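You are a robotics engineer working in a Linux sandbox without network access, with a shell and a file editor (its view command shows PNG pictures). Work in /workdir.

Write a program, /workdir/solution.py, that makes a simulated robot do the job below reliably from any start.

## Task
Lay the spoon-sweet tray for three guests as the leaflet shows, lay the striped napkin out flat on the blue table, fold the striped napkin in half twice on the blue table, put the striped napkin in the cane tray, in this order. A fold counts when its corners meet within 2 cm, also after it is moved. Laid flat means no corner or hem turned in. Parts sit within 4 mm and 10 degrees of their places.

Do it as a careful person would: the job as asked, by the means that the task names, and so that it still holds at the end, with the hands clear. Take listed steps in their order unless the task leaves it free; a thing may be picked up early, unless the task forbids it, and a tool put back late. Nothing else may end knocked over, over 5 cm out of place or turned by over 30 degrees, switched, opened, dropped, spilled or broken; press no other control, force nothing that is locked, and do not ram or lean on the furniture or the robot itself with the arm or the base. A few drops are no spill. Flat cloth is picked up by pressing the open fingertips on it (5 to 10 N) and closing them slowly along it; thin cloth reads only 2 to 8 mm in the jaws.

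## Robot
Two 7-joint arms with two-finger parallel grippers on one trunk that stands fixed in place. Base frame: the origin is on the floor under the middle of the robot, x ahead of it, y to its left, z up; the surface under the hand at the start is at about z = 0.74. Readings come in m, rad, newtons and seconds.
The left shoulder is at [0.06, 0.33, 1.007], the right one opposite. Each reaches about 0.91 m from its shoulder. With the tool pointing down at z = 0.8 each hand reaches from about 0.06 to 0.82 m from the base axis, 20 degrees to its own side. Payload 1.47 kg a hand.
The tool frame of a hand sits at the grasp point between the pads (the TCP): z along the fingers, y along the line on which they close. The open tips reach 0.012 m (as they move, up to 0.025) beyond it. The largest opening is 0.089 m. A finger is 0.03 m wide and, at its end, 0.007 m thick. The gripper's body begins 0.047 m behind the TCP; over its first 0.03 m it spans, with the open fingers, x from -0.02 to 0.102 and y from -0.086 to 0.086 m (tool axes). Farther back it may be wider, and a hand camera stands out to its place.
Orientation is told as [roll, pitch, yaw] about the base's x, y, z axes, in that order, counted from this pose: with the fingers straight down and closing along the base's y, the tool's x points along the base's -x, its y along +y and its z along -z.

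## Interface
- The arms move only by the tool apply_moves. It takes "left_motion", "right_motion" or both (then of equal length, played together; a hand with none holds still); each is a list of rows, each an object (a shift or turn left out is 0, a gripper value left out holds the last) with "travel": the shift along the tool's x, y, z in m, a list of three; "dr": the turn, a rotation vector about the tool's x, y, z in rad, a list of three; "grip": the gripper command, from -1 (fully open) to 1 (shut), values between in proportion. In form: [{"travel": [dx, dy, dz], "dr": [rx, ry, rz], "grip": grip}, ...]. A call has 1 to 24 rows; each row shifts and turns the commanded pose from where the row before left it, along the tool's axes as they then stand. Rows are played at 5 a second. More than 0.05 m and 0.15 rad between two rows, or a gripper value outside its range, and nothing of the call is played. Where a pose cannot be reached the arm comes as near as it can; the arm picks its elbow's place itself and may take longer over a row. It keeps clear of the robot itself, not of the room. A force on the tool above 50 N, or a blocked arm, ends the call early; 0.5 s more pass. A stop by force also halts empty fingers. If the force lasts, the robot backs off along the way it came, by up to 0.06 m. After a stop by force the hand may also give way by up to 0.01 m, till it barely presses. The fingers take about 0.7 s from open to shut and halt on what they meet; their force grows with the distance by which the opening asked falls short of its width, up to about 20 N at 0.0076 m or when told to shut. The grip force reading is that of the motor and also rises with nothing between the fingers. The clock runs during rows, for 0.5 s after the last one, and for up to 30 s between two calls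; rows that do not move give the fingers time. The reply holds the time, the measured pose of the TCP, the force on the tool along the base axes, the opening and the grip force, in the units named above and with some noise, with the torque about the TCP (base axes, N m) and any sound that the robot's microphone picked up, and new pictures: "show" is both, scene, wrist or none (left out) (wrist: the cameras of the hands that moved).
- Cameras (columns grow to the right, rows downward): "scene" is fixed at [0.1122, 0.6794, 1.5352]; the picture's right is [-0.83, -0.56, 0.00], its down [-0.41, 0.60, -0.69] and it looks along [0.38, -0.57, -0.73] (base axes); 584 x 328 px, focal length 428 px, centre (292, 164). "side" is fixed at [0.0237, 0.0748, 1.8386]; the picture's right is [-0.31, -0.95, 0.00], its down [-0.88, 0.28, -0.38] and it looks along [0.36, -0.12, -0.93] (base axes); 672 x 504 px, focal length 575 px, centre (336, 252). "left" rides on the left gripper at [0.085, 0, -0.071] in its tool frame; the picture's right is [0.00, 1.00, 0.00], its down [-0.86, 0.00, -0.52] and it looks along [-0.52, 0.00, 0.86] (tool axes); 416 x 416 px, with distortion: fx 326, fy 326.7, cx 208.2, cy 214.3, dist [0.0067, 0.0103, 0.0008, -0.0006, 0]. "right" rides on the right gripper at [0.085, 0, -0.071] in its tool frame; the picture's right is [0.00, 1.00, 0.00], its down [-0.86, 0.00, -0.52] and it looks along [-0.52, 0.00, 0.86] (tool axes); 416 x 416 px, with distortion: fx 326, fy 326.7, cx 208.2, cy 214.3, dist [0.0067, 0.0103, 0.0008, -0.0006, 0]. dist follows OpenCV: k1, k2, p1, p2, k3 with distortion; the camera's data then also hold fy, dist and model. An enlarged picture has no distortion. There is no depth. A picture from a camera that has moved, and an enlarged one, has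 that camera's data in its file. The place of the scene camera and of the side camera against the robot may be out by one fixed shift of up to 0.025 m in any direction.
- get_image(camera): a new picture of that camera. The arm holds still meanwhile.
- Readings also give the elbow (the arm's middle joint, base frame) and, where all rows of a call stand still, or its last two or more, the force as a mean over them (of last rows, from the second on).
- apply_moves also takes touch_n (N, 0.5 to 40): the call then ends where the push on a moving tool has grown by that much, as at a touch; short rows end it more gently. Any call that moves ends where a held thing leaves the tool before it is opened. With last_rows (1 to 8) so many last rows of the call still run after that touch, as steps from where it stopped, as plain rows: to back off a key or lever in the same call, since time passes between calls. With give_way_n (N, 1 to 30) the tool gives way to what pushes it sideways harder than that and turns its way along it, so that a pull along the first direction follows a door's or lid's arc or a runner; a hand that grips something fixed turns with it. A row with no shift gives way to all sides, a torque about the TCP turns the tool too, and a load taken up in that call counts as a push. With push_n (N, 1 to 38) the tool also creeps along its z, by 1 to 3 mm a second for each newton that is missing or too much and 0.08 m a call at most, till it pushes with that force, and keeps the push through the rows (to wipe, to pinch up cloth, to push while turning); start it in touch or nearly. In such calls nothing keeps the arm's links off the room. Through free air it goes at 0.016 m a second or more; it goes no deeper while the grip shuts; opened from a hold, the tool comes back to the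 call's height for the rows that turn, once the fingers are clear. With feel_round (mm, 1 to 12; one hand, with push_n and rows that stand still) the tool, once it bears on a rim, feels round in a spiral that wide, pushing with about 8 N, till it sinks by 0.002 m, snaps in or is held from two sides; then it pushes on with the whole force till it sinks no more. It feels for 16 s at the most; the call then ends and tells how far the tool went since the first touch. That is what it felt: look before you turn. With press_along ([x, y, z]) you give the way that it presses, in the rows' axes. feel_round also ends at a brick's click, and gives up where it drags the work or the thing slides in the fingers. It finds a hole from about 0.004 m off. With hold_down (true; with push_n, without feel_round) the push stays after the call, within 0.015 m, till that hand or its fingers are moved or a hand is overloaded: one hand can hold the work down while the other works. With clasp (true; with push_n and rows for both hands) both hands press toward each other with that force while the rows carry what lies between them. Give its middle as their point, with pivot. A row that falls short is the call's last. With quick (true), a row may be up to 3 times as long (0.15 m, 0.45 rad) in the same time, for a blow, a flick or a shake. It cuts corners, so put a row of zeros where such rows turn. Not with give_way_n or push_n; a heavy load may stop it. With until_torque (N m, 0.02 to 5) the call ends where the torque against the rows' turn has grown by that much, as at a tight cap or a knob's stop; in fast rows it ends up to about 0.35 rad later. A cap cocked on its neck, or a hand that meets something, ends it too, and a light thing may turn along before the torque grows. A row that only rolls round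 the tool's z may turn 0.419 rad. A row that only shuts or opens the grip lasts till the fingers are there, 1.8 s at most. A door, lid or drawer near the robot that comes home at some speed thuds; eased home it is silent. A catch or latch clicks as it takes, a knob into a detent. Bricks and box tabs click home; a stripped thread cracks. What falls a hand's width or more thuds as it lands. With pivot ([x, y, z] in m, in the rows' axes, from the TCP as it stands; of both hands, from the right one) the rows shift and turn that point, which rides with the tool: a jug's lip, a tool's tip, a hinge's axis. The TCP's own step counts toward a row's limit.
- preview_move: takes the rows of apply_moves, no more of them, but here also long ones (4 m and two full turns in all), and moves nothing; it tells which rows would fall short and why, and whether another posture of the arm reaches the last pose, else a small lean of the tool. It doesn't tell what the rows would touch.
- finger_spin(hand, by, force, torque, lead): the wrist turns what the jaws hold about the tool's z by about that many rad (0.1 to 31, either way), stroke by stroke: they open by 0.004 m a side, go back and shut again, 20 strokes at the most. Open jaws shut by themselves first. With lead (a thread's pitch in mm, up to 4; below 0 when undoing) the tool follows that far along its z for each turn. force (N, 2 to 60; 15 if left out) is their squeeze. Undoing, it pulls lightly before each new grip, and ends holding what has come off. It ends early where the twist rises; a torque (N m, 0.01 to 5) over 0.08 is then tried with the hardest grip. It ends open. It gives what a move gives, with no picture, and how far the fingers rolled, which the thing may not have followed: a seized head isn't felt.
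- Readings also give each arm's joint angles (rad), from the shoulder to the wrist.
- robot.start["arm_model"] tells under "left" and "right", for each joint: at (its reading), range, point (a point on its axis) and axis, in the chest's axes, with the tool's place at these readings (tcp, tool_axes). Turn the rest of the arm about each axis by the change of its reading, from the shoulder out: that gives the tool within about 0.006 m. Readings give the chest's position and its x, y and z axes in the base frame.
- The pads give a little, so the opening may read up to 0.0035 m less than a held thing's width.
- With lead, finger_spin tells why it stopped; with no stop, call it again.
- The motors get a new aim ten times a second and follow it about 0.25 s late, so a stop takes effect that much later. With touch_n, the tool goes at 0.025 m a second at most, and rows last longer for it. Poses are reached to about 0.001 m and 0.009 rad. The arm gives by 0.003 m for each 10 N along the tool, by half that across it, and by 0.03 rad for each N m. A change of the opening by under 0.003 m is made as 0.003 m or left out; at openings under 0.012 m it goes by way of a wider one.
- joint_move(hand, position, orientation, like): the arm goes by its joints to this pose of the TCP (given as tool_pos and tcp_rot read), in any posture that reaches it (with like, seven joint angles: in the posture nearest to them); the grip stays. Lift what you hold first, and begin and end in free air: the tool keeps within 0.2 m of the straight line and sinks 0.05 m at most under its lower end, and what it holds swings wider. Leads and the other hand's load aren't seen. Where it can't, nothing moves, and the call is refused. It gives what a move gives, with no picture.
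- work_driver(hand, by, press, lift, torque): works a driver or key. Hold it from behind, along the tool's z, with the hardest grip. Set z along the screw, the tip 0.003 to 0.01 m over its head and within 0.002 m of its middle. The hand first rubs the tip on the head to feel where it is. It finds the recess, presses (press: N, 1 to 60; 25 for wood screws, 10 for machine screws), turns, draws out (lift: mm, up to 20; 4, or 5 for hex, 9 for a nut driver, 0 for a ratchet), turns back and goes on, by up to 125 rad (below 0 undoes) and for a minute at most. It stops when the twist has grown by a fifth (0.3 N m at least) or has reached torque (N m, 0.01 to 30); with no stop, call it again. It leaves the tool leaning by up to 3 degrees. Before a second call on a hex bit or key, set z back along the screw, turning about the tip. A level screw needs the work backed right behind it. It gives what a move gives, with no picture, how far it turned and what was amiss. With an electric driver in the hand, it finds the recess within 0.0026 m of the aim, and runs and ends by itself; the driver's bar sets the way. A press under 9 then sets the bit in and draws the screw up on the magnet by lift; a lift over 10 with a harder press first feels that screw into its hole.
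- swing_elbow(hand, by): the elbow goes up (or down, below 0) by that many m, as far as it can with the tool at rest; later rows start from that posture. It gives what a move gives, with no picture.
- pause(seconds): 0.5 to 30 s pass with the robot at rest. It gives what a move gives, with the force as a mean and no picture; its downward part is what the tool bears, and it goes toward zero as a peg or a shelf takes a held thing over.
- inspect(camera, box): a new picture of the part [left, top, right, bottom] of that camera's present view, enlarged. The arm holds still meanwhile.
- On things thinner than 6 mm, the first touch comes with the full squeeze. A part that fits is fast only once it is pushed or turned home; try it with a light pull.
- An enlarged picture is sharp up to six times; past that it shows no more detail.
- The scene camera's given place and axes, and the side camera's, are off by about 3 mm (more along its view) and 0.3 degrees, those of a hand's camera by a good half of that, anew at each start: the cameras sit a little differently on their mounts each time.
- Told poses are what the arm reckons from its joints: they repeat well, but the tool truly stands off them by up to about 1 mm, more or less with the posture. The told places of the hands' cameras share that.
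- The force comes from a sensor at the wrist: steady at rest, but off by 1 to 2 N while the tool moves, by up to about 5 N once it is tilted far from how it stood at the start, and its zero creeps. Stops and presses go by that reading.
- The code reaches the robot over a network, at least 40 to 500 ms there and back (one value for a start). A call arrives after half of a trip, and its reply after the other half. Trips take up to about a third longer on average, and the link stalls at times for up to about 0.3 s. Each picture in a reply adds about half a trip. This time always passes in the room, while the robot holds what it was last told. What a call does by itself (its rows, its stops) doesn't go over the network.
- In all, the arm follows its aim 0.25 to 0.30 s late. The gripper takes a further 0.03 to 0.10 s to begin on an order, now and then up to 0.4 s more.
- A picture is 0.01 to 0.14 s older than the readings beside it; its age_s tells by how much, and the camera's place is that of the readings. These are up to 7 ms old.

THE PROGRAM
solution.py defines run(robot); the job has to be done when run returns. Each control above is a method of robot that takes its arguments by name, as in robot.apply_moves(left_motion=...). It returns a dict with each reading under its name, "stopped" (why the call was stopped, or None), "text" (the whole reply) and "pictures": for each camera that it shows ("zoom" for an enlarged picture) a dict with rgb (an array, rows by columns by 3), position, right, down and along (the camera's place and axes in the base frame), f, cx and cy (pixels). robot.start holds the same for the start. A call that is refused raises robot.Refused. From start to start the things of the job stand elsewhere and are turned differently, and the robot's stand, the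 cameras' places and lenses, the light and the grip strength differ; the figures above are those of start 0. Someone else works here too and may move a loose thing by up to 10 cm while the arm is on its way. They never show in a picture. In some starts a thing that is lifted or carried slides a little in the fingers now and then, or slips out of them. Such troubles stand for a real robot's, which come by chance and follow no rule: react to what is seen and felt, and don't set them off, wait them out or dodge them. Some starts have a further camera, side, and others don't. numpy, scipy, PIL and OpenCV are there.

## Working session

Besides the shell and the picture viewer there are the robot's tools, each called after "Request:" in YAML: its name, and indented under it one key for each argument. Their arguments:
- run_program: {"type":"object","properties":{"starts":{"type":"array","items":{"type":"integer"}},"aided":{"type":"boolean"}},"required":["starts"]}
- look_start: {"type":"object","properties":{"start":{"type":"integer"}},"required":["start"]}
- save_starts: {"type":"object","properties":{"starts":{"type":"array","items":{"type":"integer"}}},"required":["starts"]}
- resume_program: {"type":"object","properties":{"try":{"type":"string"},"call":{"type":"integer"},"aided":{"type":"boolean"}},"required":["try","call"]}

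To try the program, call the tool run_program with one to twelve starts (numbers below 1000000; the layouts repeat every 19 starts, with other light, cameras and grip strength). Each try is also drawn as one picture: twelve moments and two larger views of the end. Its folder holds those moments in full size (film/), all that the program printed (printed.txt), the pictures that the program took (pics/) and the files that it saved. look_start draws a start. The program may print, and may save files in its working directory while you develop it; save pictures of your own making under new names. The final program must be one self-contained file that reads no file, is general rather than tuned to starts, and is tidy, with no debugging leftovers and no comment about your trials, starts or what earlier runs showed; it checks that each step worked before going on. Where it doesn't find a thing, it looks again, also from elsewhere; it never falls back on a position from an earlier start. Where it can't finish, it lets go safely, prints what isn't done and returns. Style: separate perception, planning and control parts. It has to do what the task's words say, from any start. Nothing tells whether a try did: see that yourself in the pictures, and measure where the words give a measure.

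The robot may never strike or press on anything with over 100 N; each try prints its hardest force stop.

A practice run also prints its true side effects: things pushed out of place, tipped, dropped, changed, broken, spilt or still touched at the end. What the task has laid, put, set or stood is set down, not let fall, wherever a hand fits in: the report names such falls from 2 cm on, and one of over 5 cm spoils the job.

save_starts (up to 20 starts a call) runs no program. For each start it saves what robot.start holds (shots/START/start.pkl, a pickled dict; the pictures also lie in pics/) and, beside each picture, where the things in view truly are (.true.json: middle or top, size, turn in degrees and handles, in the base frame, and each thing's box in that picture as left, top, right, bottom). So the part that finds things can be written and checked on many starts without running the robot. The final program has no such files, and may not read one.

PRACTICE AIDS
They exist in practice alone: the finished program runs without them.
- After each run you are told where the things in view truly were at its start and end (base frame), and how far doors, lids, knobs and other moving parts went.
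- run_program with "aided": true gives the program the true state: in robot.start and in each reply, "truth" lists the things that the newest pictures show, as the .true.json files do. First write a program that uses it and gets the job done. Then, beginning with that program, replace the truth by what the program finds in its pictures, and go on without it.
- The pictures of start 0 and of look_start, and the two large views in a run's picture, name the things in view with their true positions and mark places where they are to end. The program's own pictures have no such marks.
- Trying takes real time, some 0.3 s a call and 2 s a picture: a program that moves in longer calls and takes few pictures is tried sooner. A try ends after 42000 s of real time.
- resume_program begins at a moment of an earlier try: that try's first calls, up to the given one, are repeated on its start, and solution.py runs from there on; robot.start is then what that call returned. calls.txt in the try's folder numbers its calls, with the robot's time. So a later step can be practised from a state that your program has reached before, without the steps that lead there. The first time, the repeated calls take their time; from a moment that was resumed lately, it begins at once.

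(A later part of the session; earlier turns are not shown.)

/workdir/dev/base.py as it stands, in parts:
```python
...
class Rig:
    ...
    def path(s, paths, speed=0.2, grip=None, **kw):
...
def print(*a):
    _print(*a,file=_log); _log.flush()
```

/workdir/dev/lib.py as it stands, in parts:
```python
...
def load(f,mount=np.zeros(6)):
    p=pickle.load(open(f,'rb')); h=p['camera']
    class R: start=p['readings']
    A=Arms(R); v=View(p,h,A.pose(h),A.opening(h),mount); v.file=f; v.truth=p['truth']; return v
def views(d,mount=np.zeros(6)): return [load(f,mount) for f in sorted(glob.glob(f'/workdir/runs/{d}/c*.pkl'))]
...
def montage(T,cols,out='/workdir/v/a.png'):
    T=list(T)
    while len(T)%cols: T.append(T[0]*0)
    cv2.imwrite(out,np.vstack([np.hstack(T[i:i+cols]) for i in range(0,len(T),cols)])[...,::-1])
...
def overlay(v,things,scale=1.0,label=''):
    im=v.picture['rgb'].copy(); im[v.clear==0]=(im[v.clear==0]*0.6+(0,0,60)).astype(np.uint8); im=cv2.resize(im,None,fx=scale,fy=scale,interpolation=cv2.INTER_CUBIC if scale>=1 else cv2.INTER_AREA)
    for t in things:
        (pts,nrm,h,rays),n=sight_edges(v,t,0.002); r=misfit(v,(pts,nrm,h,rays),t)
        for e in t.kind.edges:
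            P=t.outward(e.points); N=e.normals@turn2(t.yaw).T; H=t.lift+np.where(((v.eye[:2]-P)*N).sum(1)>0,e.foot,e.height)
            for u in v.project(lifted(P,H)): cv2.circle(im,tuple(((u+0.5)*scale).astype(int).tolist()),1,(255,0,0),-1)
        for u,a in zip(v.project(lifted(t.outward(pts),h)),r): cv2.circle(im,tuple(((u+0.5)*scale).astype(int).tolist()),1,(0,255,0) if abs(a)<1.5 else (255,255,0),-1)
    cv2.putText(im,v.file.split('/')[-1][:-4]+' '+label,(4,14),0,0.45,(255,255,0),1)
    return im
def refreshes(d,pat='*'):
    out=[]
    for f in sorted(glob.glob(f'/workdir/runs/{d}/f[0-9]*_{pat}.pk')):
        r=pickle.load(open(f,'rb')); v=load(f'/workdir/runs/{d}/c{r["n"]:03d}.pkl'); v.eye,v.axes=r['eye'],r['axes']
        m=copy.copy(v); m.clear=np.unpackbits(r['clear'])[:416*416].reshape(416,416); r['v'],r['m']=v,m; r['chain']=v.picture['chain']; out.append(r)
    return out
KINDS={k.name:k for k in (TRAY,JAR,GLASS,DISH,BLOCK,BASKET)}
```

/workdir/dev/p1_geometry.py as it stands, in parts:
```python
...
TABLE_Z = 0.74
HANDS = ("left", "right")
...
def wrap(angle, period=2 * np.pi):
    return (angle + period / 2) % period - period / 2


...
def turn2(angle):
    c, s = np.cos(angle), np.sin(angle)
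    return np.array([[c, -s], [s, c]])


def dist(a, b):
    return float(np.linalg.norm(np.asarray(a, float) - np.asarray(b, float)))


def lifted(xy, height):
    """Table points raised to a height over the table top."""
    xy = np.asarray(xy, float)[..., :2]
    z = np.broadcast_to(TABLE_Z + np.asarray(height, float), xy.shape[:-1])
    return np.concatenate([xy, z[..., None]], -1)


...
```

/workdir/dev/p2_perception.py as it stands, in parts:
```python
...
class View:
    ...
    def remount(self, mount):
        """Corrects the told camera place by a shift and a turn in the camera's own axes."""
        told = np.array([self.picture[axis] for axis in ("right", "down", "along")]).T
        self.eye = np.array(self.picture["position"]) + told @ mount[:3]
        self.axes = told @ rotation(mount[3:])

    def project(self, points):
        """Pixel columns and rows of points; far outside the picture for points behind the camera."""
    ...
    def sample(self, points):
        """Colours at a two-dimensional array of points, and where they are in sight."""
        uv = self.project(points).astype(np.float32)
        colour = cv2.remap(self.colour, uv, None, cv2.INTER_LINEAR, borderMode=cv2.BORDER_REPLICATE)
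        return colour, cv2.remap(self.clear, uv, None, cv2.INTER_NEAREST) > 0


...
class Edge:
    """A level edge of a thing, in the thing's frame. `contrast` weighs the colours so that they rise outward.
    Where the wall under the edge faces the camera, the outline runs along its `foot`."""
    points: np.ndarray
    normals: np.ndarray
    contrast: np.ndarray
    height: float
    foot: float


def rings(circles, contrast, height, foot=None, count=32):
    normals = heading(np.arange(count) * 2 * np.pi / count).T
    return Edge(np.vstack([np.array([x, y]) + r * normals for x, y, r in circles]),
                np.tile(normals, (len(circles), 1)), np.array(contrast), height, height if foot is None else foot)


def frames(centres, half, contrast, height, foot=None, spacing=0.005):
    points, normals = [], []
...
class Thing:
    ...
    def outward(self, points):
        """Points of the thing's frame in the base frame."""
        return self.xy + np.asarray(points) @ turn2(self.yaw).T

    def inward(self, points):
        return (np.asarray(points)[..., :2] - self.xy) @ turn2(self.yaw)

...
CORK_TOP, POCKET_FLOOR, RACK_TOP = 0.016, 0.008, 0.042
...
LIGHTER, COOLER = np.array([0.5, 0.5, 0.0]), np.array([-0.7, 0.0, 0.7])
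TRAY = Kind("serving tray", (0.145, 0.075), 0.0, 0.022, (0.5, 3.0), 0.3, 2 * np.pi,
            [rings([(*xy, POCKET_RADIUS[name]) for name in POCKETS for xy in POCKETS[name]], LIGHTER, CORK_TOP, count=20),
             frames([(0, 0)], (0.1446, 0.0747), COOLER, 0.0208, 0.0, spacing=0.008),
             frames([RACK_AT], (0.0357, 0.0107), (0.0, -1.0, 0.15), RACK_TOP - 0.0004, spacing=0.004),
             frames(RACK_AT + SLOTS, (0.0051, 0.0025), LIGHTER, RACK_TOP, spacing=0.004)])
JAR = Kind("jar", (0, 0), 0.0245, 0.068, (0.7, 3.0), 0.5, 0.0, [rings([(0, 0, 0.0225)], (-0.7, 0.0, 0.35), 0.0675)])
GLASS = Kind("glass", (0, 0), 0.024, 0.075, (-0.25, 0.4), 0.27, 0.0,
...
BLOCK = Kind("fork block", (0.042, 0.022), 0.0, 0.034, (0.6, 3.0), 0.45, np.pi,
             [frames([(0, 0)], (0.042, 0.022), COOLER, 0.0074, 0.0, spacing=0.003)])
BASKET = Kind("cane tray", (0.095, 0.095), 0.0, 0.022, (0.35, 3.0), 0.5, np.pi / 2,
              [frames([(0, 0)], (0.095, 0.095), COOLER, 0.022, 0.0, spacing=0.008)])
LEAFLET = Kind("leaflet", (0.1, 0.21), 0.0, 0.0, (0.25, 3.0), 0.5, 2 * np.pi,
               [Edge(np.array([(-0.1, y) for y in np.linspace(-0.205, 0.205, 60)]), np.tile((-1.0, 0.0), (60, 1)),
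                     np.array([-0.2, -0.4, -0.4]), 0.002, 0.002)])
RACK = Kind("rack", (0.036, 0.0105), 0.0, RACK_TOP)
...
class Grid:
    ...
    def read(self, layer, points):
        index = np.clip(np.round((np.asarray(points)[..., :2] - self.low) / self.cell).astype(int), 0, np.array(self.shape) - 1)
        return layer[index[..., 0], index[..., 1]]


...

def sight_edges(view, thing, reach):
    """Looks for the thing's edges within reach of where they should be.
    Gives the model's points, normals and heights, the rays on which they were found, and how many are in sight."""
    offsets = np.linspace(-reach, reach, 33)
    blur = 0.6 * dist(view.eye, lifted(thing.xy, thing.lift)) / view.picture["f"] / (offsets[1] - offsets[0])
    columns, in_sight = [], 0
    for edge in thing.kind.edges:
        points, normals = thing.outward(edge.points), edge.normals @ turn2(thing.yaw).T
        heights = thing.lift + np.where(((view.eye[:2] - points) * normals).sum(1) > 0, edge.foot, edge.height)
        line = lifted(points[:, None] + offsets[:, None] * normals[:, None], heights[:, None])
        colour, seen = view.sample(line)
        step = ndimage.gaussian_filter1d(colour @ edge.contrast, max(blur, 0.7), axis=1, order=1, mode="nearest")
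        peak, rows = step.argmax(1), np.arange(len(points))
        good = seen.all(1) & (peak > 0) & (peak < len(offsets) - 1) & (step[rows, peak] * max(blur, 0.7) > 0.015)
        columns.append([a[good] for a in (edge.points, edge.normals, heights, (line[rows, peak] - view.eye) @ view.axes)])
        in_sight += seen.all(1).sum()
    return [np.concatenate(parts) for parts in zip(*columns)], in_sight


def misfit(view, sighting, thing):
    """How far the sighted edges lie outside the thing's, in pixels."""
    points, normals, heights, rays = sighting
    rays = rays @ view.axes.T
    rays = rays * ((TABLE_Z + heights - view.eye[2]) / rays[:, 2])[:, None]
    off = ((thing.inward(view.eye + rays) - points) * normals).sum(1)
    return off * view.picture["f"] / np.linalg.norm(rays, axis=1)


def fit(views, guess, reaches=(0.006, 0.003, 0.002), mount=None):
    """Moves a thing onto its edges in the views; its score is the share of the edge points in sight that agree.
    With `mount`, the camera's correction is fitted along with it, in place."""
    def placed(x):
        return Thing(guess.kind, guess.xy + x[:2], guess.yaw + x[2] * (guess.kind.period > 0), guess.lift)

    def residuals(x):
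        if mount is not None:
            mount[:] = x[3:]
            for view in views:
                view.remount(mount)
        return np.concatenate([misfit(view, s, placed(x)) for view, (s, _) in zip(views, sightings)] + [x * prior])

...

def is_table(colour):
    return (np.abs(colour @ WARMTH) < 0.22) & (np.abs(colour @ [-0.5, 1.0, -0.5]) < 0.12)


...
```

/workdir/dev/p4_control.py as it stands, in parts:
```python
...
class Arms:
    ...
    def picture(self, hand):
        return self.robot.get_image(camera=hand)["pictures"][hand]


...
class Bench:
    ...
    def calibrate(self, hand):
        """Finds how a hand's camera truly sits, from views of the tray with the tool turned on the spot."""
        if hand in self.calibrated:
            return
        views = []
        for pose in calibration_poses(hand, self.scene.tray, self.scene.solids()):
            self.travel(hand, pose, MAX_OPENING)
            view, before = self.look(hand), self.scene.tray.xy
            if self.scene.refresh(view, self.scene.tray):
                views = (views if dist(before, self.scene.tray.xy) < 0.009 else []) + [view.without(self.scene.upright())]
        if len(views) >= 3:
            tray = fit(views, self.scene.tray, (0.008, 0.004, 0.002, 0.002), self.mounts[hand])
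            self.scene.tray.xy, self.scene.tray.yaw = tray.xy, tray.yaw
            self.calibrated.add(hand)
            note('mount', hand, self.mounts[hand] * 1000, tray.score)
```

View /workdir/v/a.png

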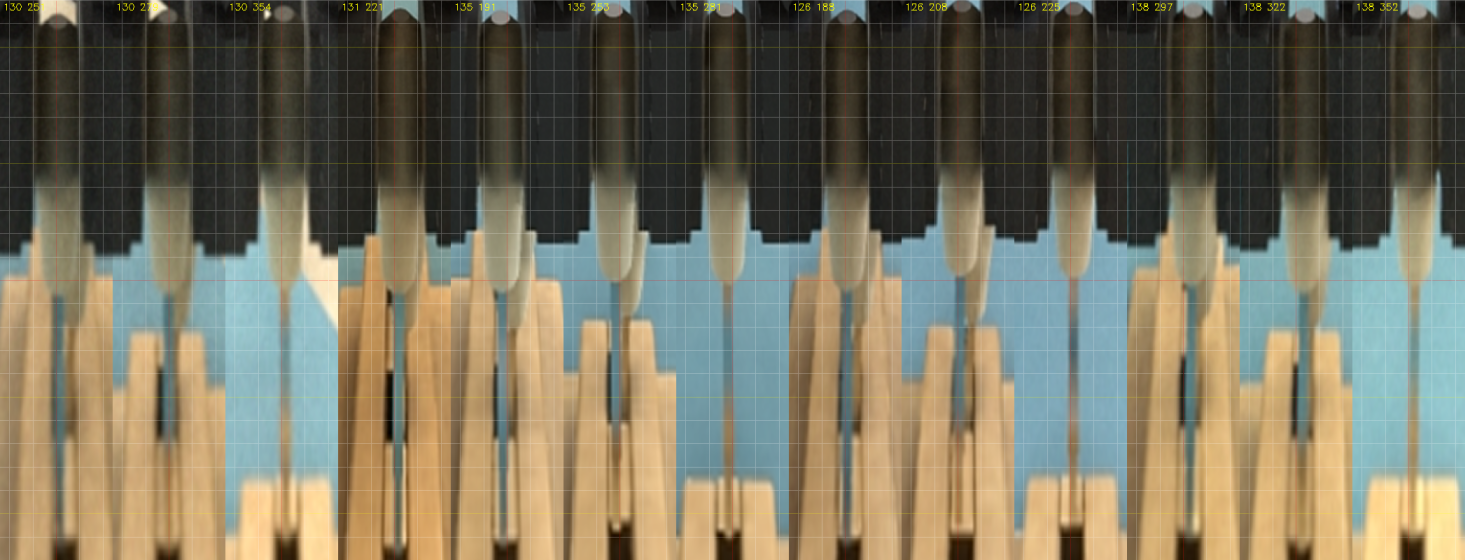

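```bash
cd /workdir; cat > /tmp/a.py <<'E'
import sys; sys.path.insert(0,'dev')
from lib import *
import re
for s in (126,130,131,132,133,134,135,138,147,137,140):
    d=f'014_start{s}'; R={r['n']:r for r in refreshes(d,'tray')}
    print('==',s)
    line=''
    for v in views(d):
        ch=v.picture['chain']; n=int(v.file[-7:-4])
        if not ('put' in ch): continue
        best=None
        for t in v.truth:
            if 'centre' in t and t['name'] in('sweet fork','guest glass','sweet dish','fig sweet jar'):
                q=(np.array(t['centre'])-v.tool.p)@v.tool.R
                if np.hypot(q[0],q[1])<0.012 and q[2]<0.05: best=(t,q)
        if not best: continue
        t,q=best
        if 'aim' not in ch: line+='\n  %s%s'%(t['name'].split()[-1][:2],v.hand[0])
        line+=' (%.1f %.1f %.1f'%tuple(q*1000)
        if n in R:
            tr=[t for t in v.truth if t['name']=='serving tray' and 'centre' in t]
            if tr:
                T=Thing(TRAY,*R[n]['after']); loc=T.inward(v.tool.xy); 
                e=(T.xy-tr[0]['centre'][:2])@v.tool.R[:2,:2]*1000; line+=' |%.1f %.1f'%tuple(e)
        line+=')'
    print(line[:1100])
E
OMP_NUM_THREADS=1 python3 /tmp/a.py | grep -v '^$' | cut -c1-150 | head -120
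```

```text
== 126
  jal (1.5 0.4 20.7) (0.3 -0.2 21.0 |-1.4 -0.6)
  gll (0.3 0.2 32.9) (0.9 0.2 33.1 |-1.3 -0.2)
  gll (0.4 0.4 32.6) (0.2 0.1 32.5 |-1.1 -0.3)
  gll (-0.5 1.0 32.1) (-0.5 0.8 32.9 |-0.9 -0.7)
  dil (0.2 -0.3 23.7) (-0.0 0.0 23.9 |-1.1 -0.2)
  dil (0.6 0.3 23.7) (1.0 1.0 23.6 |-1.4 -0.4) (0.8 -0.6 23.9 |-1.3 -0.7)
  dil (0.7 0.5 22.5) (-0.2 0.3 23.2 |-0.4 -3.2) (0.2 0.3 23.0 |0.4 -4.4)
  fol (1.8 -0.4 45.5) (2.1 0.7 45.1 |-2.1 0.7)
  fol (0.7 -0.4 43.6) (1.6 0.1 44.7 |-1.9 0.8)
  fol (0.7 -0.1 45.1) (0.8 0.5 45.0 |-2.2 1.4)
== 130
  jal (-3.7 0.7 22.0) (-3.9 -0.5 22.1 |2.1 -0.1)
  gll (-2.8 -0.2 32.7) (-2.7 -1.0 32.1 |1.5 -1.2)
  gll (-0.6 0.2 32.4) (-0.5 -0.4 32.8 |0.4 -1.4)
  gll (-0.6 -0.9 31.6) (-0.7 -0.4 31.2 |0.4 -1.1) (-0.3 -0.9 30.9 |0.6 -1.2)
  dil (-1.0 -0.3 23.8) (-1.5 -0.6 23.5 |0.7 -0.1)
  dil (-1.5 0.5 24.4) (-0.5 -0.5 23.3 |0.0 -1.2) (-1.3 -0.1 22.8 |0.4 -1.3)
  dil (-0.3 0.8 24.3) (-0.2 -0.6 23.9 |-0.0 -1.0) (-0.2 0.6 23.5 |1.9 -5.2)
  fol (-0.3 1.2 45.4) (0.0 0.4 45.7 |-0.9 -0.6)
  fol (0.8 0.0 44.5) (-0.2 0.1 45.8 |-4.0 -0.2) (-0.5 -0.2 44.8 |-3.1 -0.4) (0.2 -0.3 44.6 |-3.1 -1.0)
  fol (-0.4 0.4 44.9) (-0.9 0.8 45.2 |-5.5 -0.1) (-0.9 0.6 44.5 |-4.9 -1.1) (-1.2 0.5 44.3 |-5.2 -0.8)
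== 131
  jal (0.9 0.1 21.4) (0.7 0.7 21.7 |-0.8 -0.4)
  gll (0.6 1.1 33.2) (0.0 0.4 32.7 |-2.1 0.8) (-0.5 0.8 33.3 |-1.8 0.7)
  gll (0.4 0.8 32.6) (0.0 0.6 32.7 |-1.0 0.0)
  gll (-0.3 -0.0 32.1) (-0.0 0.6 33.1 |-1.1 0.5)
  dir (0.2 0.8 24.7) (0.8 0.4 24.5 |0.0 0.7)
  dir (0.9 0.3 23.8) (-0.6 0.1 26.2 |0.0 0.3)
  dil (1.0 -0.0 24.4) (1.7 0.7 25.3 |1.3 -2.4) (0.7 0.0 24.4 |0.6 -3.7)
  fol (1.8 0.1 45.0) (1.5 0.6 43.9 |-1.1 1.0) (1.6 0.9 43.9 |-0.9 1.0) (1.3 0.4 43.8 |-1.0 0.9)
== 132
  jal (-5.0 -0.6 21.1) (-5.0 -0.2 20.0 |0.2 0.8)
  gll (-1.5 -0.2 33.2) (-1.7 0.1 32.4 |1.5 0.1)
  gll (-2.0 -0.9 32.8) (-2.0 -0.7 32.7 |2.0 -0.2)
  gll (-0.8 -1.0 31.7) (-1.3 -0.8 31.7 |2.0 -0.2)
  dil (-1.2 -0.2 23.7) (-1.8 -0.4 24.3 |2.3 0.3)
  dil (-1.1 -0.7 24.0) (-1.9 0.2 23.1 |2.1 0.3)
  dil (-1.2 -0.0 23.9) (-1.2 -0.3 23.5 |1.7 -0.1) (-2.1 -0.4 24.3 |3.5 -4.2)
  fol (0.9 -0.8 44.7) (0.8 0.2 44.9 |0.6 -0.6)
  fol (0.4 0.3 44.7) (-0.3 0.5 44.8 |-2.3 -0.8)
  fol (0.9 -0.2 45.1) (-0.1 0.4 46.8 |0.4 -0.2)
== 133
  jal (-3.3 -0.5 21.1) (-3.2 -0.9 20.7 |2.6 1.1)
  gll (-0.8 -1.9 32.7) (-1.2 -1.1 32.0 |3.0 -0.1) (-1.9 -1.4 31.7 |3.0 0.2)
  gll (-1.4 -1.1 31.8) (-1.4 -0.5 32.5 |2.8 -1.0) (-2.1 0.9 35.3 |3.0 -1.1)
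  gll (-1.7 -0.6 32.7) (-2.1 -0.3 32.4 |2.9 -1.1) (-1.6 -0.0 32.5 |2.8 -1.2)
  dil (-3.7 -0.4 23.1) (-3.2 0.5 22.9 |3.1 -0.5)
  dir (0.6 -0.1 22.9) (-0.0 0.1 23.3 |-0.7 -0.7)
  dil (2.5 -0.3 25.5) (3.1 1.4 25.8 |-0.1 -3.0) (3.0 1.0 26.0 |-0.0 -2.8)
  fol (-1.9 0.5 45.3) (-1.7 1.6 45.7 |1.4 -1.7)
  fol (-2.0 0.3 45.2) (-2.5 0.8 45.3 |-1.1 -1.8)
  fol (-2.9 0.5 44.1) (-3.1 0.6 45.2 |1.7 -1.7)
== 134
  jal (0.2 0.0 20.4) (0.8 -0.1 20.2 |-1.0 1.3)
  gll (2.1 0.5 32.6) (1.6 -0.6 32.2 |-0.1 1.3)
  gll (0.4 0.2 32.6) (0.7 0.1 32.5 |0.4 0.8)
  gll (1.8 -0.1 32.3) (1.4 0.7 32.4 |-1.5 0.0)
  dil (1.8 0.3 24.7) (1.6 0.3 24.5 |-0.2 1.1)
  dil (1.6 0.6 23.7) (0.6 -0.1 23.1 |0.1 1.2) (1.5 -0.1 24.0 |0.0 1.1)
  dil (2.0 0.4 25.0) (1.6 0.4 24.5 |-0.8 -0.1)
  dil (1.0 0.1 24.0) (0.6 0.4 24.4 |-0.8 -0.2)
  fol (-0.4 0.0 45.7) (0.5 0.6 45.3 |-0.0 1.5)
  fol (-1.3 -1.0 43.6) (-1.2 0.0 44.3 |-2.4 1.4)
  fol (-0.6 -0.0 45.5) (-0.5 0.1 45.6 |0.2 1.3)
== 135
  jal (-1.4 0.0 22.0) (-1.4 1.1 21.7 |0.7 -1.9)
  gll (-1.5 0.6 32.0) (-1.1 0.7 32.4 |-0.5 -1.3)
  gll (-1.8 0.6 32.1) (-2.1 0.5 32.6 |0.2 -2.6)
  gll (-2.1 0.8 33.9) (-2.1 1.0 33.7 |0.4 -2.4)
  dil (-0.2 -0.3 24.1) (-0.1 0.4 23.9 |0.6 -1.9)
  dil (-2.0 0.4 24.3) (-2.5 0.0 24.5 |0.4 -2.2) (-2.4 0.3 23.9 |0.8 -2.3)
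  dil (-1.0 0.2 23.2) (-0.7 0.1 23.3 |0.1 -2.3) (-1.1 -0.1 23.6 |0.7 -2.6)
  fol (1.7 0.6 45.3) (1.8 1.2 45.6 |-1.5 -1.3) (1.7 0.3 45.4 |-1.7 -1.5)
  fol (1.6 0.8 44.6) (0.5 0.9 44.9 |-4.3 -1.3)
  fol (1.3 0.2 44.1) (1.0 0.7 45.0 |-5.8 -1.5) (1.0 0.5 44.7 |-5.9 -1.3) (1.4 0.3 44.0 |-5.6 -1.5)
== 138
  jal (1.9 -0.6 20.8) (1.7 -0.6 21.6 |-4.6 3.0) (2.7 -1.3 20.9 |-4.5 2.7)
  gll (1.6 -0.5 32.4) (1.4 -0.6 31.9 |-2.7 2.5) (0.4 -0.3 32.5 |-2.5 2.1)
  gll (2.7 -0.8 32.1) (1.6 -0.1 32.0 |-1.5 1.8)
  gll (1.7 -0.5 32.8) (0.7 0.2 33.7 |-1.5 1.4)
  dir (-0.8 0.5 24.6) (-0.7 0.2 24.5 |5.0 -0.1) (-1.1 0.7 23.8 |1.1 -0.7)
  dil (3.4 0.4 23.0) (1.9 -0.3 24.2 |-0.7 -0.8) (2.2 -0.0 23.2 |-2.1 1.4)
  dil (0.4 0.2 23.6) (0.6 0.1 23.8 |-1.8 1.1) (0.4 -0.7 23.8 |-1.5 1.6)
  fol (0.8 -0.3 43.9) (0.5 -0.5 44.7 |-1.1 2.6)
  fol (2.0 -0.6 44.6) (0.5 0.1 44.9 |-2.9 2.4)
  fol (1.0 -0.8 44.1) (0.3 0.2 45.8 |-4.8 2.6) (0.0 -0.4 43.9 |-4.6 2.7) (-0.1 -0.2 44.1 |-1.0 2.7)
== 147
  jal (-1.5 -0.9 21.2) (-1.8 0.1 21.2 |0.4 2.1)
  gll (-0.0 -0.9 32.3) (-1.0 -1.8 31.8 |0.8 1.4)
  gll (-0.2 -0.8 31.9) (-0.6 -1.3 31.7 |1.6 0.5) (-0.2 -1.3 30.9 |1.6 0.4)
  gll (0.3 -1.7 32.9) (-0.3 -1.3 33.0 |2.0 0.6)
  dil (5.2 -0.4 25.9) (5.0 -0.2 25.0 |1.2 -1.7)
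  dir (-5.0 -0.1 25.7) (-5.1 0.2 25.8 |0.3 -1.8)
  dil (1.1 -0.8 23.6) (0.8 -1.0 23.6 |-2.0 -0.2) (1.3 -0.8 23.1 |2.9 -3.7)
  fol (0.4 -0.3 44.9) (-1.0 -0.4 44.6 |0.9 0.7)
  fol (-1.0 -0.1 45.6) (-1.6 -0.4 45.0 |-1.8 0.8)
  for (-0.5 0.4 45.0) (-0.9 0.5 44.5 |1.5 -0.6)
== 137
  jal (-3.5 -0.0 19.7) (-4.8 1.6 26.8 |-1.6 -1.9) (-5.9 1.4 26.3 |-1.5 -1.1) (-5.3 1.4 26.2 |-1.5 -1.0) (-5.6 1.3 26.5 |-1.2 -1.2) (-5.3 1.4 26.0 |-1.
== 140
  jal (-0.6 -0.3 21.8) (-0.5 -0.0 22.3 |0.6 -0.2)
  gll (-0.0 -0.6 32.1) (-0.2 -0.9 32.2 |1.1 0.2)
  gll (-0.6 -0.4 33.2) (-0.9 -0.3 32.6 |1.1 0.4)
  gll (-0.8 -0.8 32.9) (-1.5 -1.1 32.7 |0.8 0.2)
  dil (-0.8 -0.7 23.8) (-1.5 -0.2 23.4 |6.0 0.5) (-1.9 -0.5 23.7 |6.7 0.6) (-2.1 -0.5 24.6 |6.6 0.5)
```

```bash
cd /workdir; cat > /tmp/a.py <<'E'
import sys; sys.path.insert(0,'dev')
from lib import *
import re
T=[]
for s in (130,132,133,135,138,126):
    d=f'014_start{s}'; txt=open(f'runs/{d}/log.txt').read()
    L=[int(m) for m in re.findall(r'#(\d+) pic \w+ look<aim<put',txt)]
    v=load(f'runs/{d}/c{L[-1]:03d}.pkl'); im=v.picture['rgb'][90:190,150:280]; T.append(cv2.resize(im,(390,300),interpolation=cv2.INTER_CUBIC))
for s in (130,132,133,135,138,126):
    d=f'014_start{s}'; r=refreshes(d,'jar')[0]; v=r['v']; u=v.project(lifted(r['after'][0],0.05)).astype(int)
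    im=v.picture['rgb'][max(u[1]-75,0):u[1]+75,u[0]-97:u[0]+98]; T.append(cv2.resize(im,(390,300),interpolation=cv2.INTER_CUBIC))
montage(T,4)
E
OMP_NUM_THREADS=1 python3 /tmp/a.py
```

```text
(no output)
```

View /workdir/v/a.png

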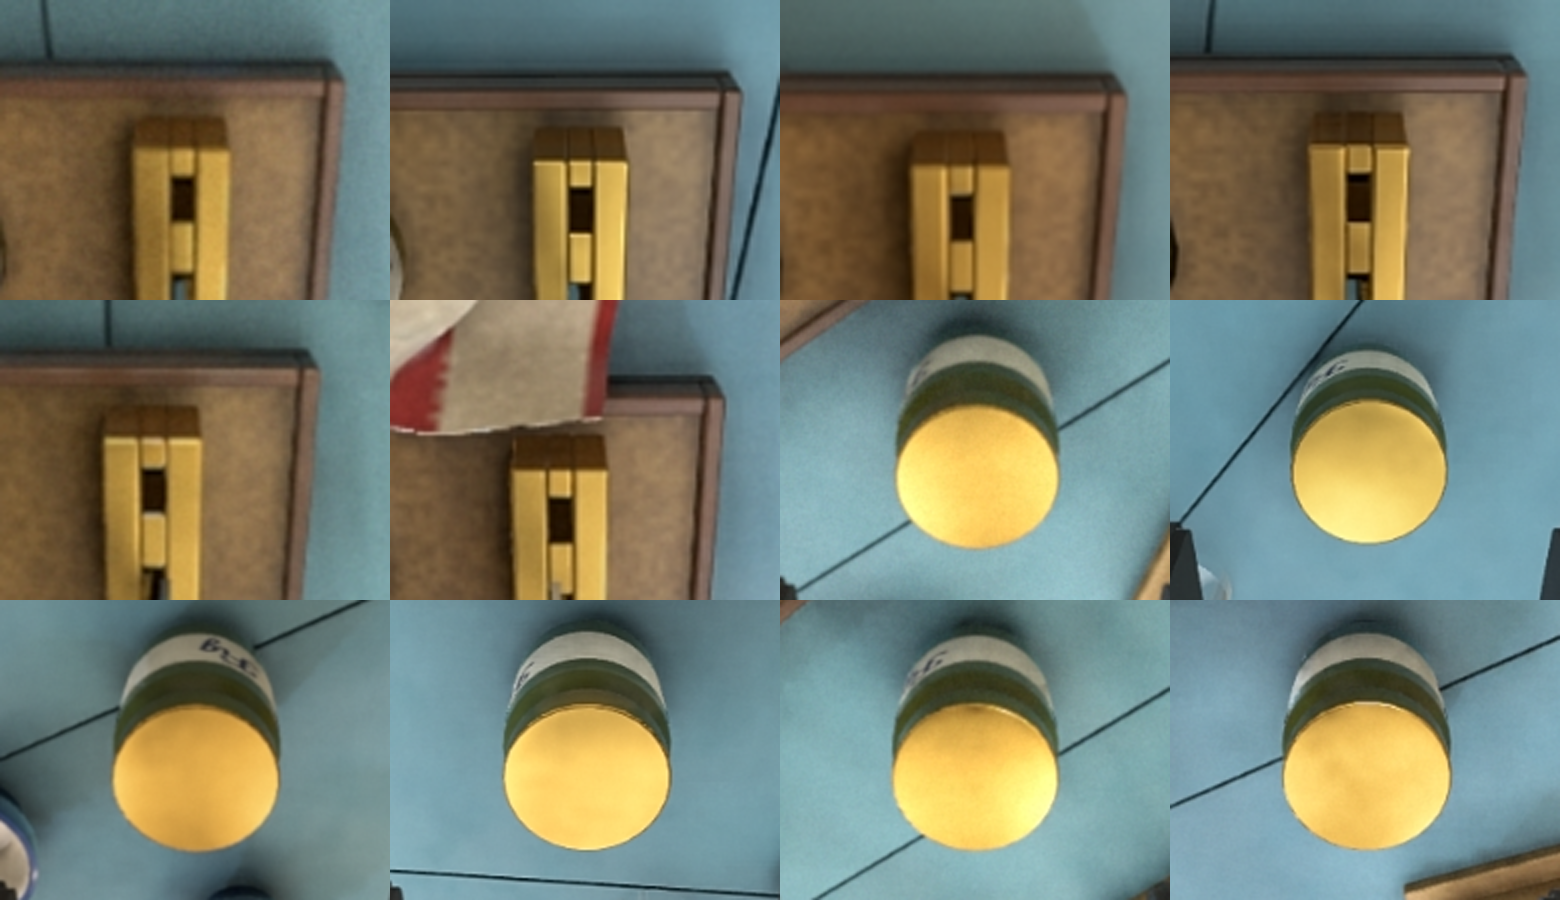

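```bash
cd /workdir/dev; python3 - <<'E'
s=open('p2_perception.py').read()
s=s.replace('''    """A level edge of a thing, in the thing's frame. `contrast` weighs the colours so that they rise outward.
    Where the wall under the edge faces the camera, the outline runs along its `foot`."""
    points: np.ndarray
    normals: np.ndarray
    contrast: np.ndarray
    height: float
    foot: float


def rings(circles, contrast, height, foot=None, count=32):''','''    """A level edge of a thing, in the thing's frame. `contrast` weighs the colours so that they rise outward.
    An edge that tops a `wall` is sharp only where that wall faces away from the camera."""
    points: np.ndarray
    normals: np.ndarray
    contrast: np.ndarray
    height: float
    wall: bool = False


def rings(circles, contrast, height, count=32):''')
s=s.replace("np.array(contrast), height, height if foot is None else foot)\n\n\ndef frames(centres, half, contrast, height, foot=None, spacing=0.005):","np.array(contrast), height)\n\n\ndef frames(centres, half, contrast, height, spacing, wall=False):")
s=s.replace("np.array(contrast), height, height if foot is None else foot)","np.array(contrast), height, wall)")
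s=s.replace("COOLER, 0.0208, 0.0, spacing=0.008)","COOLER, 0.0208, 0.008, wall=True)")
s=s.replace("RACK_TOP - 0.0004, spacing=0.004)","RACK_TOP - 0.0004, 0.004)").replace("LIGHTER, RACK_TOP, spacing=0.004)","LIGHTER, RACK_TOP, 0.003)")
s=s.replace("[frames([(0, 0)], (0.042, 0.022), COOLER, 0.0074, 0.0, spacing=0.003)])","[frames([(0, 0)], (0.042, 0.022), COOLER, 0.0074, 0.003)])")
s=s.replace("COOLER, 0.022, 0.0, spacing=0.008)","COOLER, 0.022, 0.008, wall=True)")
s=s.replace("np.array([-0.2, -0.4, -0.4]), 0.002, 0.002)","np.array([-0.2, -0.4, -0.4]), 0.002)")
s=s.replace("[rings([(0, 0, 0.0225)], (-0.7, 0.0, 0.35), 0.0675)]","[rings([(0, 0, 0.0225)], (-0.9, 0.0, 0.1), 0.0675)]")
old=s[s.index('def sight_edges'):s.index('def is_table')]
new='''def sight_edges(view, thing, reach):
    """Looks for the thing's edges within reach of where they should be.
    Gives the model's points, normals and heights, the rays on which they were found, and how many are in sight."""
    offsets = np.linspace(-reach, reach, 33)
    pixel = dist(view.eye, lifted(thing.xy, thing.lift + thing.kind.height)) / view.picture["f"]
    blur = max(0.6 * pixel / (offsets[1] - offsets[0]), 0.7)
    columns, in_sight = [], 0
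    for edge in thing.kind.edges:
        points, normals = thing.outward(edge.points), edge.normals @ turn2(thing.yaw).T
        line = lifted(points[:, None] + offsets[:, None] * normals[:, None], thing.lift + edge.height)
        colour, seen = view.sample(line)
        seen = seen.all(1) & ~(edge.wall & (((view.eye[:2] - points) * normals).sum(1) > 0))
        step = ndimage.gaussian_filter1d(colour @ edge.contrast, blur, axis=1, order=1, mode="nearest")
        peak, rows = step.argmax(1), np.arange(len(points))
        good = seen & (peak > 0) & (peak < len(offsets) - 1) & (step[rows, peak] * blur > 0.015)
        rays = (line[rows, peak] - view.eye) @ view.axes
        columns.append([a[good] for a in (edge.points, edge.normals, np.full(len(points), edge.height), rays)])
        in_sight += seen.sum()
    return [np.concatenate(parts) for parts in zip(*columns)], in_sight


def misfit(view, sighting, thing):
    """How far the sighted edges lie outside the thing's, in pixels."""
    points, normals, heights, rays = sighting
    rays = rays @ view.axes.T
    rays = rays * ((TABLE_Z + thing.lift + heights - view.eye[2]) / rays[:, 2])[:, None]
    off = ((thing.inward(view.eye + rays) - points) * normals).sum(1)
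    return off * view.picture["f"] / np.linalg.norm(rays, axis=1)


FREE, STEADY, ALOFT = (20, 20, 2, 1e6), (700, 700, 400, 1e6), (20, 20, 2, 20)
MOUNT_TRUST = (400, 400, 400, 200, 200, 200)


def fit(views, guess, reaches=(0.006, 0.003, 0.002), trust=FREE, mount=None):
    """Moves a thing onto its edges in the views; its score is the share of the edge points in sight that agree.
    `trust` weighs the guess's x, y, yaw and lift. With `mount`, the camera's correction is fitted too, in place."""
    def placed(x):
        return Thing(guess.kind, guess.xy + x[:2], guess.yaw + x[2] * (guess.kind.period > 0), guess.lift + x[3])

    def residuals(x):
        if mount is not None:
            mount[:] = x[4:]
            for view in views:
                view.remount(mount)
        return np.concatenate([misfit(view, s, placed(x)) for view, (s, _) in zip(views, sightings)] + [x * prior])

    x = np.concatenate([np.zeros(4), [] if mount is None else mount])
    prior = np.array(trust + MOUNT_TRUST)[:len(x)]
    for reach in reaches:
        sightings = [sight_edges(view, placed(x), reach) for view in views]
        x = optimize.least_squares(residuals, x, loss="cauchy", f_scale=max(0.6, 200 * reach), x_scale=1 / prior).x
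    thing = placed(x)
    agreeing = (np.abs(residuals(x)[:-len(x)]) < 1.5).sum()
    thing.score = agreeing / max(sum(n for _, n in sightings), min(40, 0.4 * sum(len(e.points) for e in guess.kind.edges)))
    return thing


'''
s=s.replace(old,new)
open('p2_perception.py','w').write(s)
s=open('p4_control.py').read()
s=s.replace("(0.008, 0.004, 0.002, 0.002), self.mounts[hand])","(0.008, 0.004, 0.002, 0.002), mount=self.mounts[hand])")
open('p4_control.py','w').write(s)
s=open('lib.py').read()
s=s.replace("H=t.lift+np.where(((v.eye[:2]-P)*N).sum(1)>0,e.foot,e.height)","H=t.lift+e.height").replace("lifted(t.outward(pts),h)","lifted(t.outward(pts),h+t.lift)")
open('lib.py','w').write(s)
E
cat > t3.py <<'E'
import sys; sys.path.insert(0,'/workdir/dev')
from lib import *
import re
# replay calibration + refreshes against truth
def truth_of(v,name,xy):
    c=[t for t in v.truth if t['name']==name and 'centre' in t]
    return min(c,key=lambda t:dist(t['centre'][:2],xy)) if c else None
NAMES={'serving tray':'serving tray','jar':'fig sweet jar','glass':'guest glass','dish':'sweet dish','fork block':'fork block'}
def calib(R):
    M={}
    for h in HANDS:
        C=[r for r in R if 'calibrate' in r['chain'] and r['v'].hand==h][-5:]
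        if C:
            m=np.zeros(6); t=fit([r['m'] for r in C],Thing(TRAY,*C[-1]['after']),(0.008,0.004,0.002,0.002),mount=m); M[h]=m
            tt=truth_of(C[0]['v'],'serving tray',t.xy); print(' mount',h,(m*1000).round(1),round(t.score,2),((t.xy-tt['centre'][:2])*1000).round(1))
    return M
if __name__=='__main__':
  ALL={}
  for s in sys.argv[1:]:
    R=refreshes(s); print('==',s); M=calib(R); out={}
    for r in R:
        if 'calibrate' in r['chain']: continue
        v=r['m']; v.remount(M[v.hand]); tt=truth_of(v,NAMES[r['kind']],r['after'][0])
        if not tt: continue
        k=KINDS[r['kind']]; yaw=r['after'][1]
        if k is TRAY: yaw=yaw+wrap(np.radians(tt['yaw'])-yaw)
        g=Thing(k,np.array(tt['centre'][:2])+0.001,yaw if k is not TRAY else [x for x in R if x['kind']=='serving tray'][4]['after'][1],r['lift'])
        f=fit([v],g,trust=STEADY if k is TRAY else FREE); e=(f.xy-tt['centre'][:2])@v.tool.R[:2,:2]*1000
        if k is TRAY:
            loc=g.inward(v.tool.xy); e=(f.outward(loc)-g.outward(loc)+0.001)@v.tool.R[:2,:2]*1000
        key=r['kind'][-4:]+':'+r['chain'][1][:4]; out.setdefault(key,[]).append((*e,f.score)); ALL.setdefault(key,[]).append((*e,f.score))
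    print('  ',' '.join('%s(%.1f %.1f±%.1f s%.2f)'%(k,*np.mean(a,0)[:2],np.std(a,0)[:2].max(),np.min(a,0)[2]) for k,a in out.items()))
  for k,a in ALL.items(): print(k,len(a),np.mean(a,0).round(2),np.std(a,0).round(2))
E
cd ..; OMP_NUM_THREADS=1 python3 dev/t3.py $(for s in 126 130 131 132 133 134 135 137 138 140 147; do echo 014_start$s; done)
```

```text
== 014_start126
 mount left [ 1.5  0.4  0.7  0.3  1.4 -0.2] 0.97 [-0.4  1.3]
   jar:hove(-0.7 -0.8±0.0 s1.00) tray:aim(-1.3 -0.2±0.6 s0.35) jar:seat(-0.8 -1.2±0.0 s0.94) tray:seat(-0.4 -0.4±2.0 s0.38) dish:hove(-0.4 -1.0±0.5 s1.00) lass:hove(-0.3 -1.2±0.3 s0.83) lass:seat(-1.4 -0.2±0.4 s0.91) dish:seat(-1.5 -0.0±0.2 s1.00) lock:hove(-0.5 0.9±0.2 s1.00)
== 014_start130
 mount left [ 0.3  1.8 -3.1 -1.9 -2.7 -0.9] 0.98 [1.1 0.6]
   dish:hove(1.0 0.3±0.6 s1.00) jar:hove(1.1 -0.3±0.0 s1.00) tray:aim(0.0 -0.7±0.6 s0.47) jar:seat(0.9 0.3±0.0 s0.91) tray:seat(0.8 -0.6±1.4 s0.62) lass:hove(0.8 1.0±0.4 s0.87) lass:seat(0.7 -0.7±0.2 s0.94) dish:seat(0.6 -0.6±0.5 s1.00) lock:hove(1.4 -1.3±0.5 s1.00)
== 014_start131
 mount left [-0.  -0.8  2.4 -3.2 -0.1  0.5] 0.97 [-0.8  0.9]
 mount right [-1.2 -0.1 -0.2 -1.7 -1.2  6.1] 0.98 [ 0.4 -0.5]
   dish:hove(-0.4 -0.4±0.8 s0.97) jar:hove(-1.2 0.2±0.0 s0.94) tray:aim(-0.7 0.3±0.4 s0.38) jar:seat(-1.4 -0.2±0.0 s0.84) tray:seat(0.2 0.3±2.2 s0.35) lass:hove(-0.4 -1.3±0.3 s0.83) lass:seat(-1.0 0.0±0.3 s0.88) dish:seat(-0.5 0.2±0.8 s1.00) lock:hove(0.9 0.8±0.0 s1.00)
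== 014_start132
 mount left [-1.6 -0.9 -4.5 -3.2  2.   1.1] 0.98 [ 0.8 -1.1]
   jar:hove(0.8 -1.1±0.1 s0.81) lass:hove(1.2 0.2±1.0 s0.73) tray:aim(1.6 -0.1±0.9 s0.42) jar:seat(1.1 1.4±0.0 s0.88) tray:seat(1.6 -0.0±1.0 s0.78) lass:seat(1.4 -0.0±0.5 s0.92) dish:hove(1.2 0.7±0.6 s1.00) dish:seat(1.0 -0.5±0.5 s1.00) lock:hove(0.6 -1.5±0.3 s1.00)
== 014_start133
 mount left [-0.4 -0.7  0.7 -2.  -1.2 -7.6] 0.97 [ 1.7 -2.2]
 mount right [-0.4  0.9 -2.2 -1.3 -2.1  0.2] 0.96 [-1.  0.]
   dish:hove(2.1 1.1±1.2 s0.97) jar:hove(2.5 1.1±0.0 s1.00) tray:aim(2.0 -1.1±1.2 s0.30) jar:seat(1.9 1.5±0.0 s1.00) tray:seat(1.9 -0.6±1.3 s0.28) lass:hove(1.7 2.5±0.6 s0.78) lass:seat(2.4 -0.5±0.5 s0.89) dish:seat(0.6 -1.2±1.5 s1.00) lock:hove(3.5 -0.7±0.5 s1.00)
== 014_start134
 mount left [ 1.6 -0.5 -2.5 -1.  -1.7 -2. ] 0.97 [-1.1 -0.6]
   jar:hove(-1.1 1.1±0.0 s0.94) tray:aim(-0.2 0.7±0.7 s0.40) jar:seat(-1.4 1.0±0.0 s0.91) tray:seat(0.2 0.7±1.3 s0.30) dish:hove(-1.2 0.8±0.7 s1.00) lass:hove(-1.5 0.5±0.3 s0.81) lass:seat(-0.7 0.2±0.9 s0.91) dish:seat(-0.8 0.4±0.9 s1.00) lock:hove(0.9 1.4±0.6 s1.00)
== 014_start135
 mount left [-1.3  0.4  1.8  0.4  0.8  0.8] 0.98 [1.8 1.4]
   jar:hove(0.9 -1.2±0.0 s0.81) lass:hove(1.1 -0.9±0.2 s0.83) tray:aim(-0.2 -2.0±0.9 s0.40) jar:seat(0.5 -1.6±0.0 s0.88) tray:seat(1.4 -2.2±2.2 s0.23) lass:seat(0.1 -2.3±0.4 s0.89) dish:hove(1.3 -0.5±0.6 s1.00) dish:seat(0.1 -2.0±0.3 s1.00) lock:hove(0.2 -1.8±0.3 s1.00)
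== 014_start137
 mount left [ 0.4 -1.2 -1.6 -1.5 -3.2 -1.9] 0.97 [0.7 2.8]
   jar:hove(-1.0 -1.3±0.0 s0.84) tray:aim(0.4 -2.4±0.6 s0.75)
== 014_start138
 mount left [ 2.1  2.1 -1.1 -0.7 -0.1 -0.5] 0.98 [-2.   0.4]
 mount right [ 0.1 -0.1 -0.8 -2.6  0.4  0.2] 0.99 [0.2 1.2]
   jar:hove(-1.6 1.2±0.0 s1.00) tray:aim(-0.6 1.0±1.6 s0.15) jar:seat(-1.5 1.2±0.0 s1.00) tray:seat(-0.5 1.2±2.3 s0.33) lass:hove(-2.0 -0.0±0.4 s0.47) lass:seat(-1.3 2.1±0.4 s0.92) dish:hove(-1.0 -0.4±1.3 s0.97) dish:seat(-0.8 0.9±1.1 s0.94) lock:hove(-0.3 2.2±0.3 s1.00)
== 014_start140
 mount left [-1.5 -1.6  2.7 -2.1  0.3  1.3] 0.99 [ 0.7 -0.3]
   jar:hove(-0.0 -0.4±0.0 s0.97) tray:aim(1.0 0.0±0.2 s0.91) jar:seat(0.1 -0.1±0.0 s0.94) tray:seat(0.7 0.1±0.1 s0.97) lass:hove(0.6 1.1±0.2 s0.83) lass:seat(0.7 0.4±0.3 s0.98) dish:hove(0.9 0.1±0.0 s1.00)
== 014_start147
 mount left [-1.  -0.  -1.6  0.   1.9  0.1] 0.96 [ 0.  -1.6]
 mount right [ 1.  -0.1  0.2 -0.4  0.8 -0.1] 0.97 [-1.2  1.3]
   jar:hove(1.0 1.2±0.0 s1.00) tray:aim(1.2 0.3±0.9 s0.45) jar:seat(0.2 1.7±0.0 s0.94) tray:seat(1.3 -0.2±1.6 s0.42) dish:hove(0.2 1.0±1.5 s0.94) lass:hove(0.2 2.0±0.6 s0.86) lass:seat(1.7 1.2±0.3 s0.97) dish:seat(1.1 -0.9±1.2 s1.00) lock:hove(1.9 -0.3±0.4 s1.00)
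jar:hove 13 [ 0.17 -0.18  0.92] [1.16 0.98 0.08]
tray:aim 141 [ 0.23 -0.39  0.89] [1.25 1.35 0.2 ]
jar:seat 10 [-0.06  0.39  0.92] [1.14 1.09 0.05]
tray:seat 68 [ 0.72 -0.18  0.9 ] [1.85 1.26 0.21]
dish:hove 47 [0.38 0.23 1.  ] [1.33 1.06 0.01]
lass:hove 36 [0.12 0.31 0.83] [1.27 1.24 0.09]
lass:seat 30 [0.26 0.03 0.93] [1.29 1.19 0.03]
dish:seat 28 [-0.06 -0.38  1.  ] [1.15 1.11 0.01]
lock:hove 25 [ 0.94 -0.08  1.  ] [1.24 1.39 0.  ]
```

```bash
cd /workdir; cat > /tmp/a.py <<'E'
import sys; sys.path.insert(0,'dev')
from t3 import *
T=[]
for s in (126,131,133,135,138,147):
    R=refreshes(f'014_start{s}'); M=calib(R); tray=None; low=[]
    for r in R:
        if r['kind']!='serving tray': continue
        v=r['m']; v.remount(M[v.hand])
        if 'calibrate' in r['chain'] :
            tray=fit([v],Thing(TRAY,*r['after'])); continue
        f=fit([v],tray,trust=STEADY); n=sight_edges(v,f,0.002)[1]
        low.append((f.score,n,r['n'],((f.xy-tray.xy)*1000).round(1),v,f))
        if f.score>0.5: tray=f
    low.sort(key=lambda a:a[0]); print(s,[(round(a[0],2),a[1],a[2],a[3]) for a in low[:5]])
    T.append(overlay(low[0][4],[low[0][5]],1.0,str(s)))
montage(T,3)
E
OMP_NUM_THREADS=1 python3 /tmp/a.py | grep -v mount | sed 's/np.float64//g; s/np.int64//g; s/array//g'
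```

```text
126 [((0.35), (15), 147, ([ 0.4, -0.1])), ((0.38), (21), 180, ([ 3.5, -4.5])), ((0.45), (18), 168, ([ 0.3, -0.3])), ((0.88), (89), 126, ([-0.5, -0.2])), ((0.91), (163), 56, ([ 0.2, -0. ]))]
131 [((0.21), (95), 242, ([0.2, 0.1])), ((0.24), (95), 279, ([0.1, 0.1])), ((0.27), (93), 223, ([-0.1,  1.7])), ((0.38), (15), 197, ([-1.2,  0.8])), ((0.4), (21), 209, ([-0.4, -5.2]))]
133 [((0.28), (11), 308, ([ 2.6, -2.7])), ((0.3), (14), 268, ([ 2.8, -2.3])), ((0.38), (16), 284, ([ 2.8, -2.3])), ((0.83), (89), 205, ([-1.3,  0.5])), ((0.96), (172), 59, ([-0.2, -0. ]))]
135 [((0.25), (16), 182, ([ 4.8, -3.8])), ((0.4), (16), 148, ([-0. ,  0.2])), ((0.4), (16), 173, ([ 0.4, -0.2])), ((0.84), (87), 126, ([-0.3,  0. ])), ((0.88), (35), 46, ([-0.1,  0.2]))]
138 [((0.18), (16), 248, ([ 2.4, -0.2])), ((0.4), (16), 273, ([-0.4, -0.5])), ((0.57), (23), 285, ([-0.1, -4.4])), ((0.93), (44), 224, ([0.1, 0.2])), ((0.96), (80), 98, ([-0.5,  0. ]))]
147 [((0.32), (19), 213, ([ 4.7, -3.9])), ((0.45), (19), 205, ([ 2. , -2.6])), ((0.7), (28), 267, ([-0.6,  2.5])), ((0.8), (32), 48, ([-0.4, -0.4])), ((0.89), (90), 68, ([ 0.3, -0.1]))]
```

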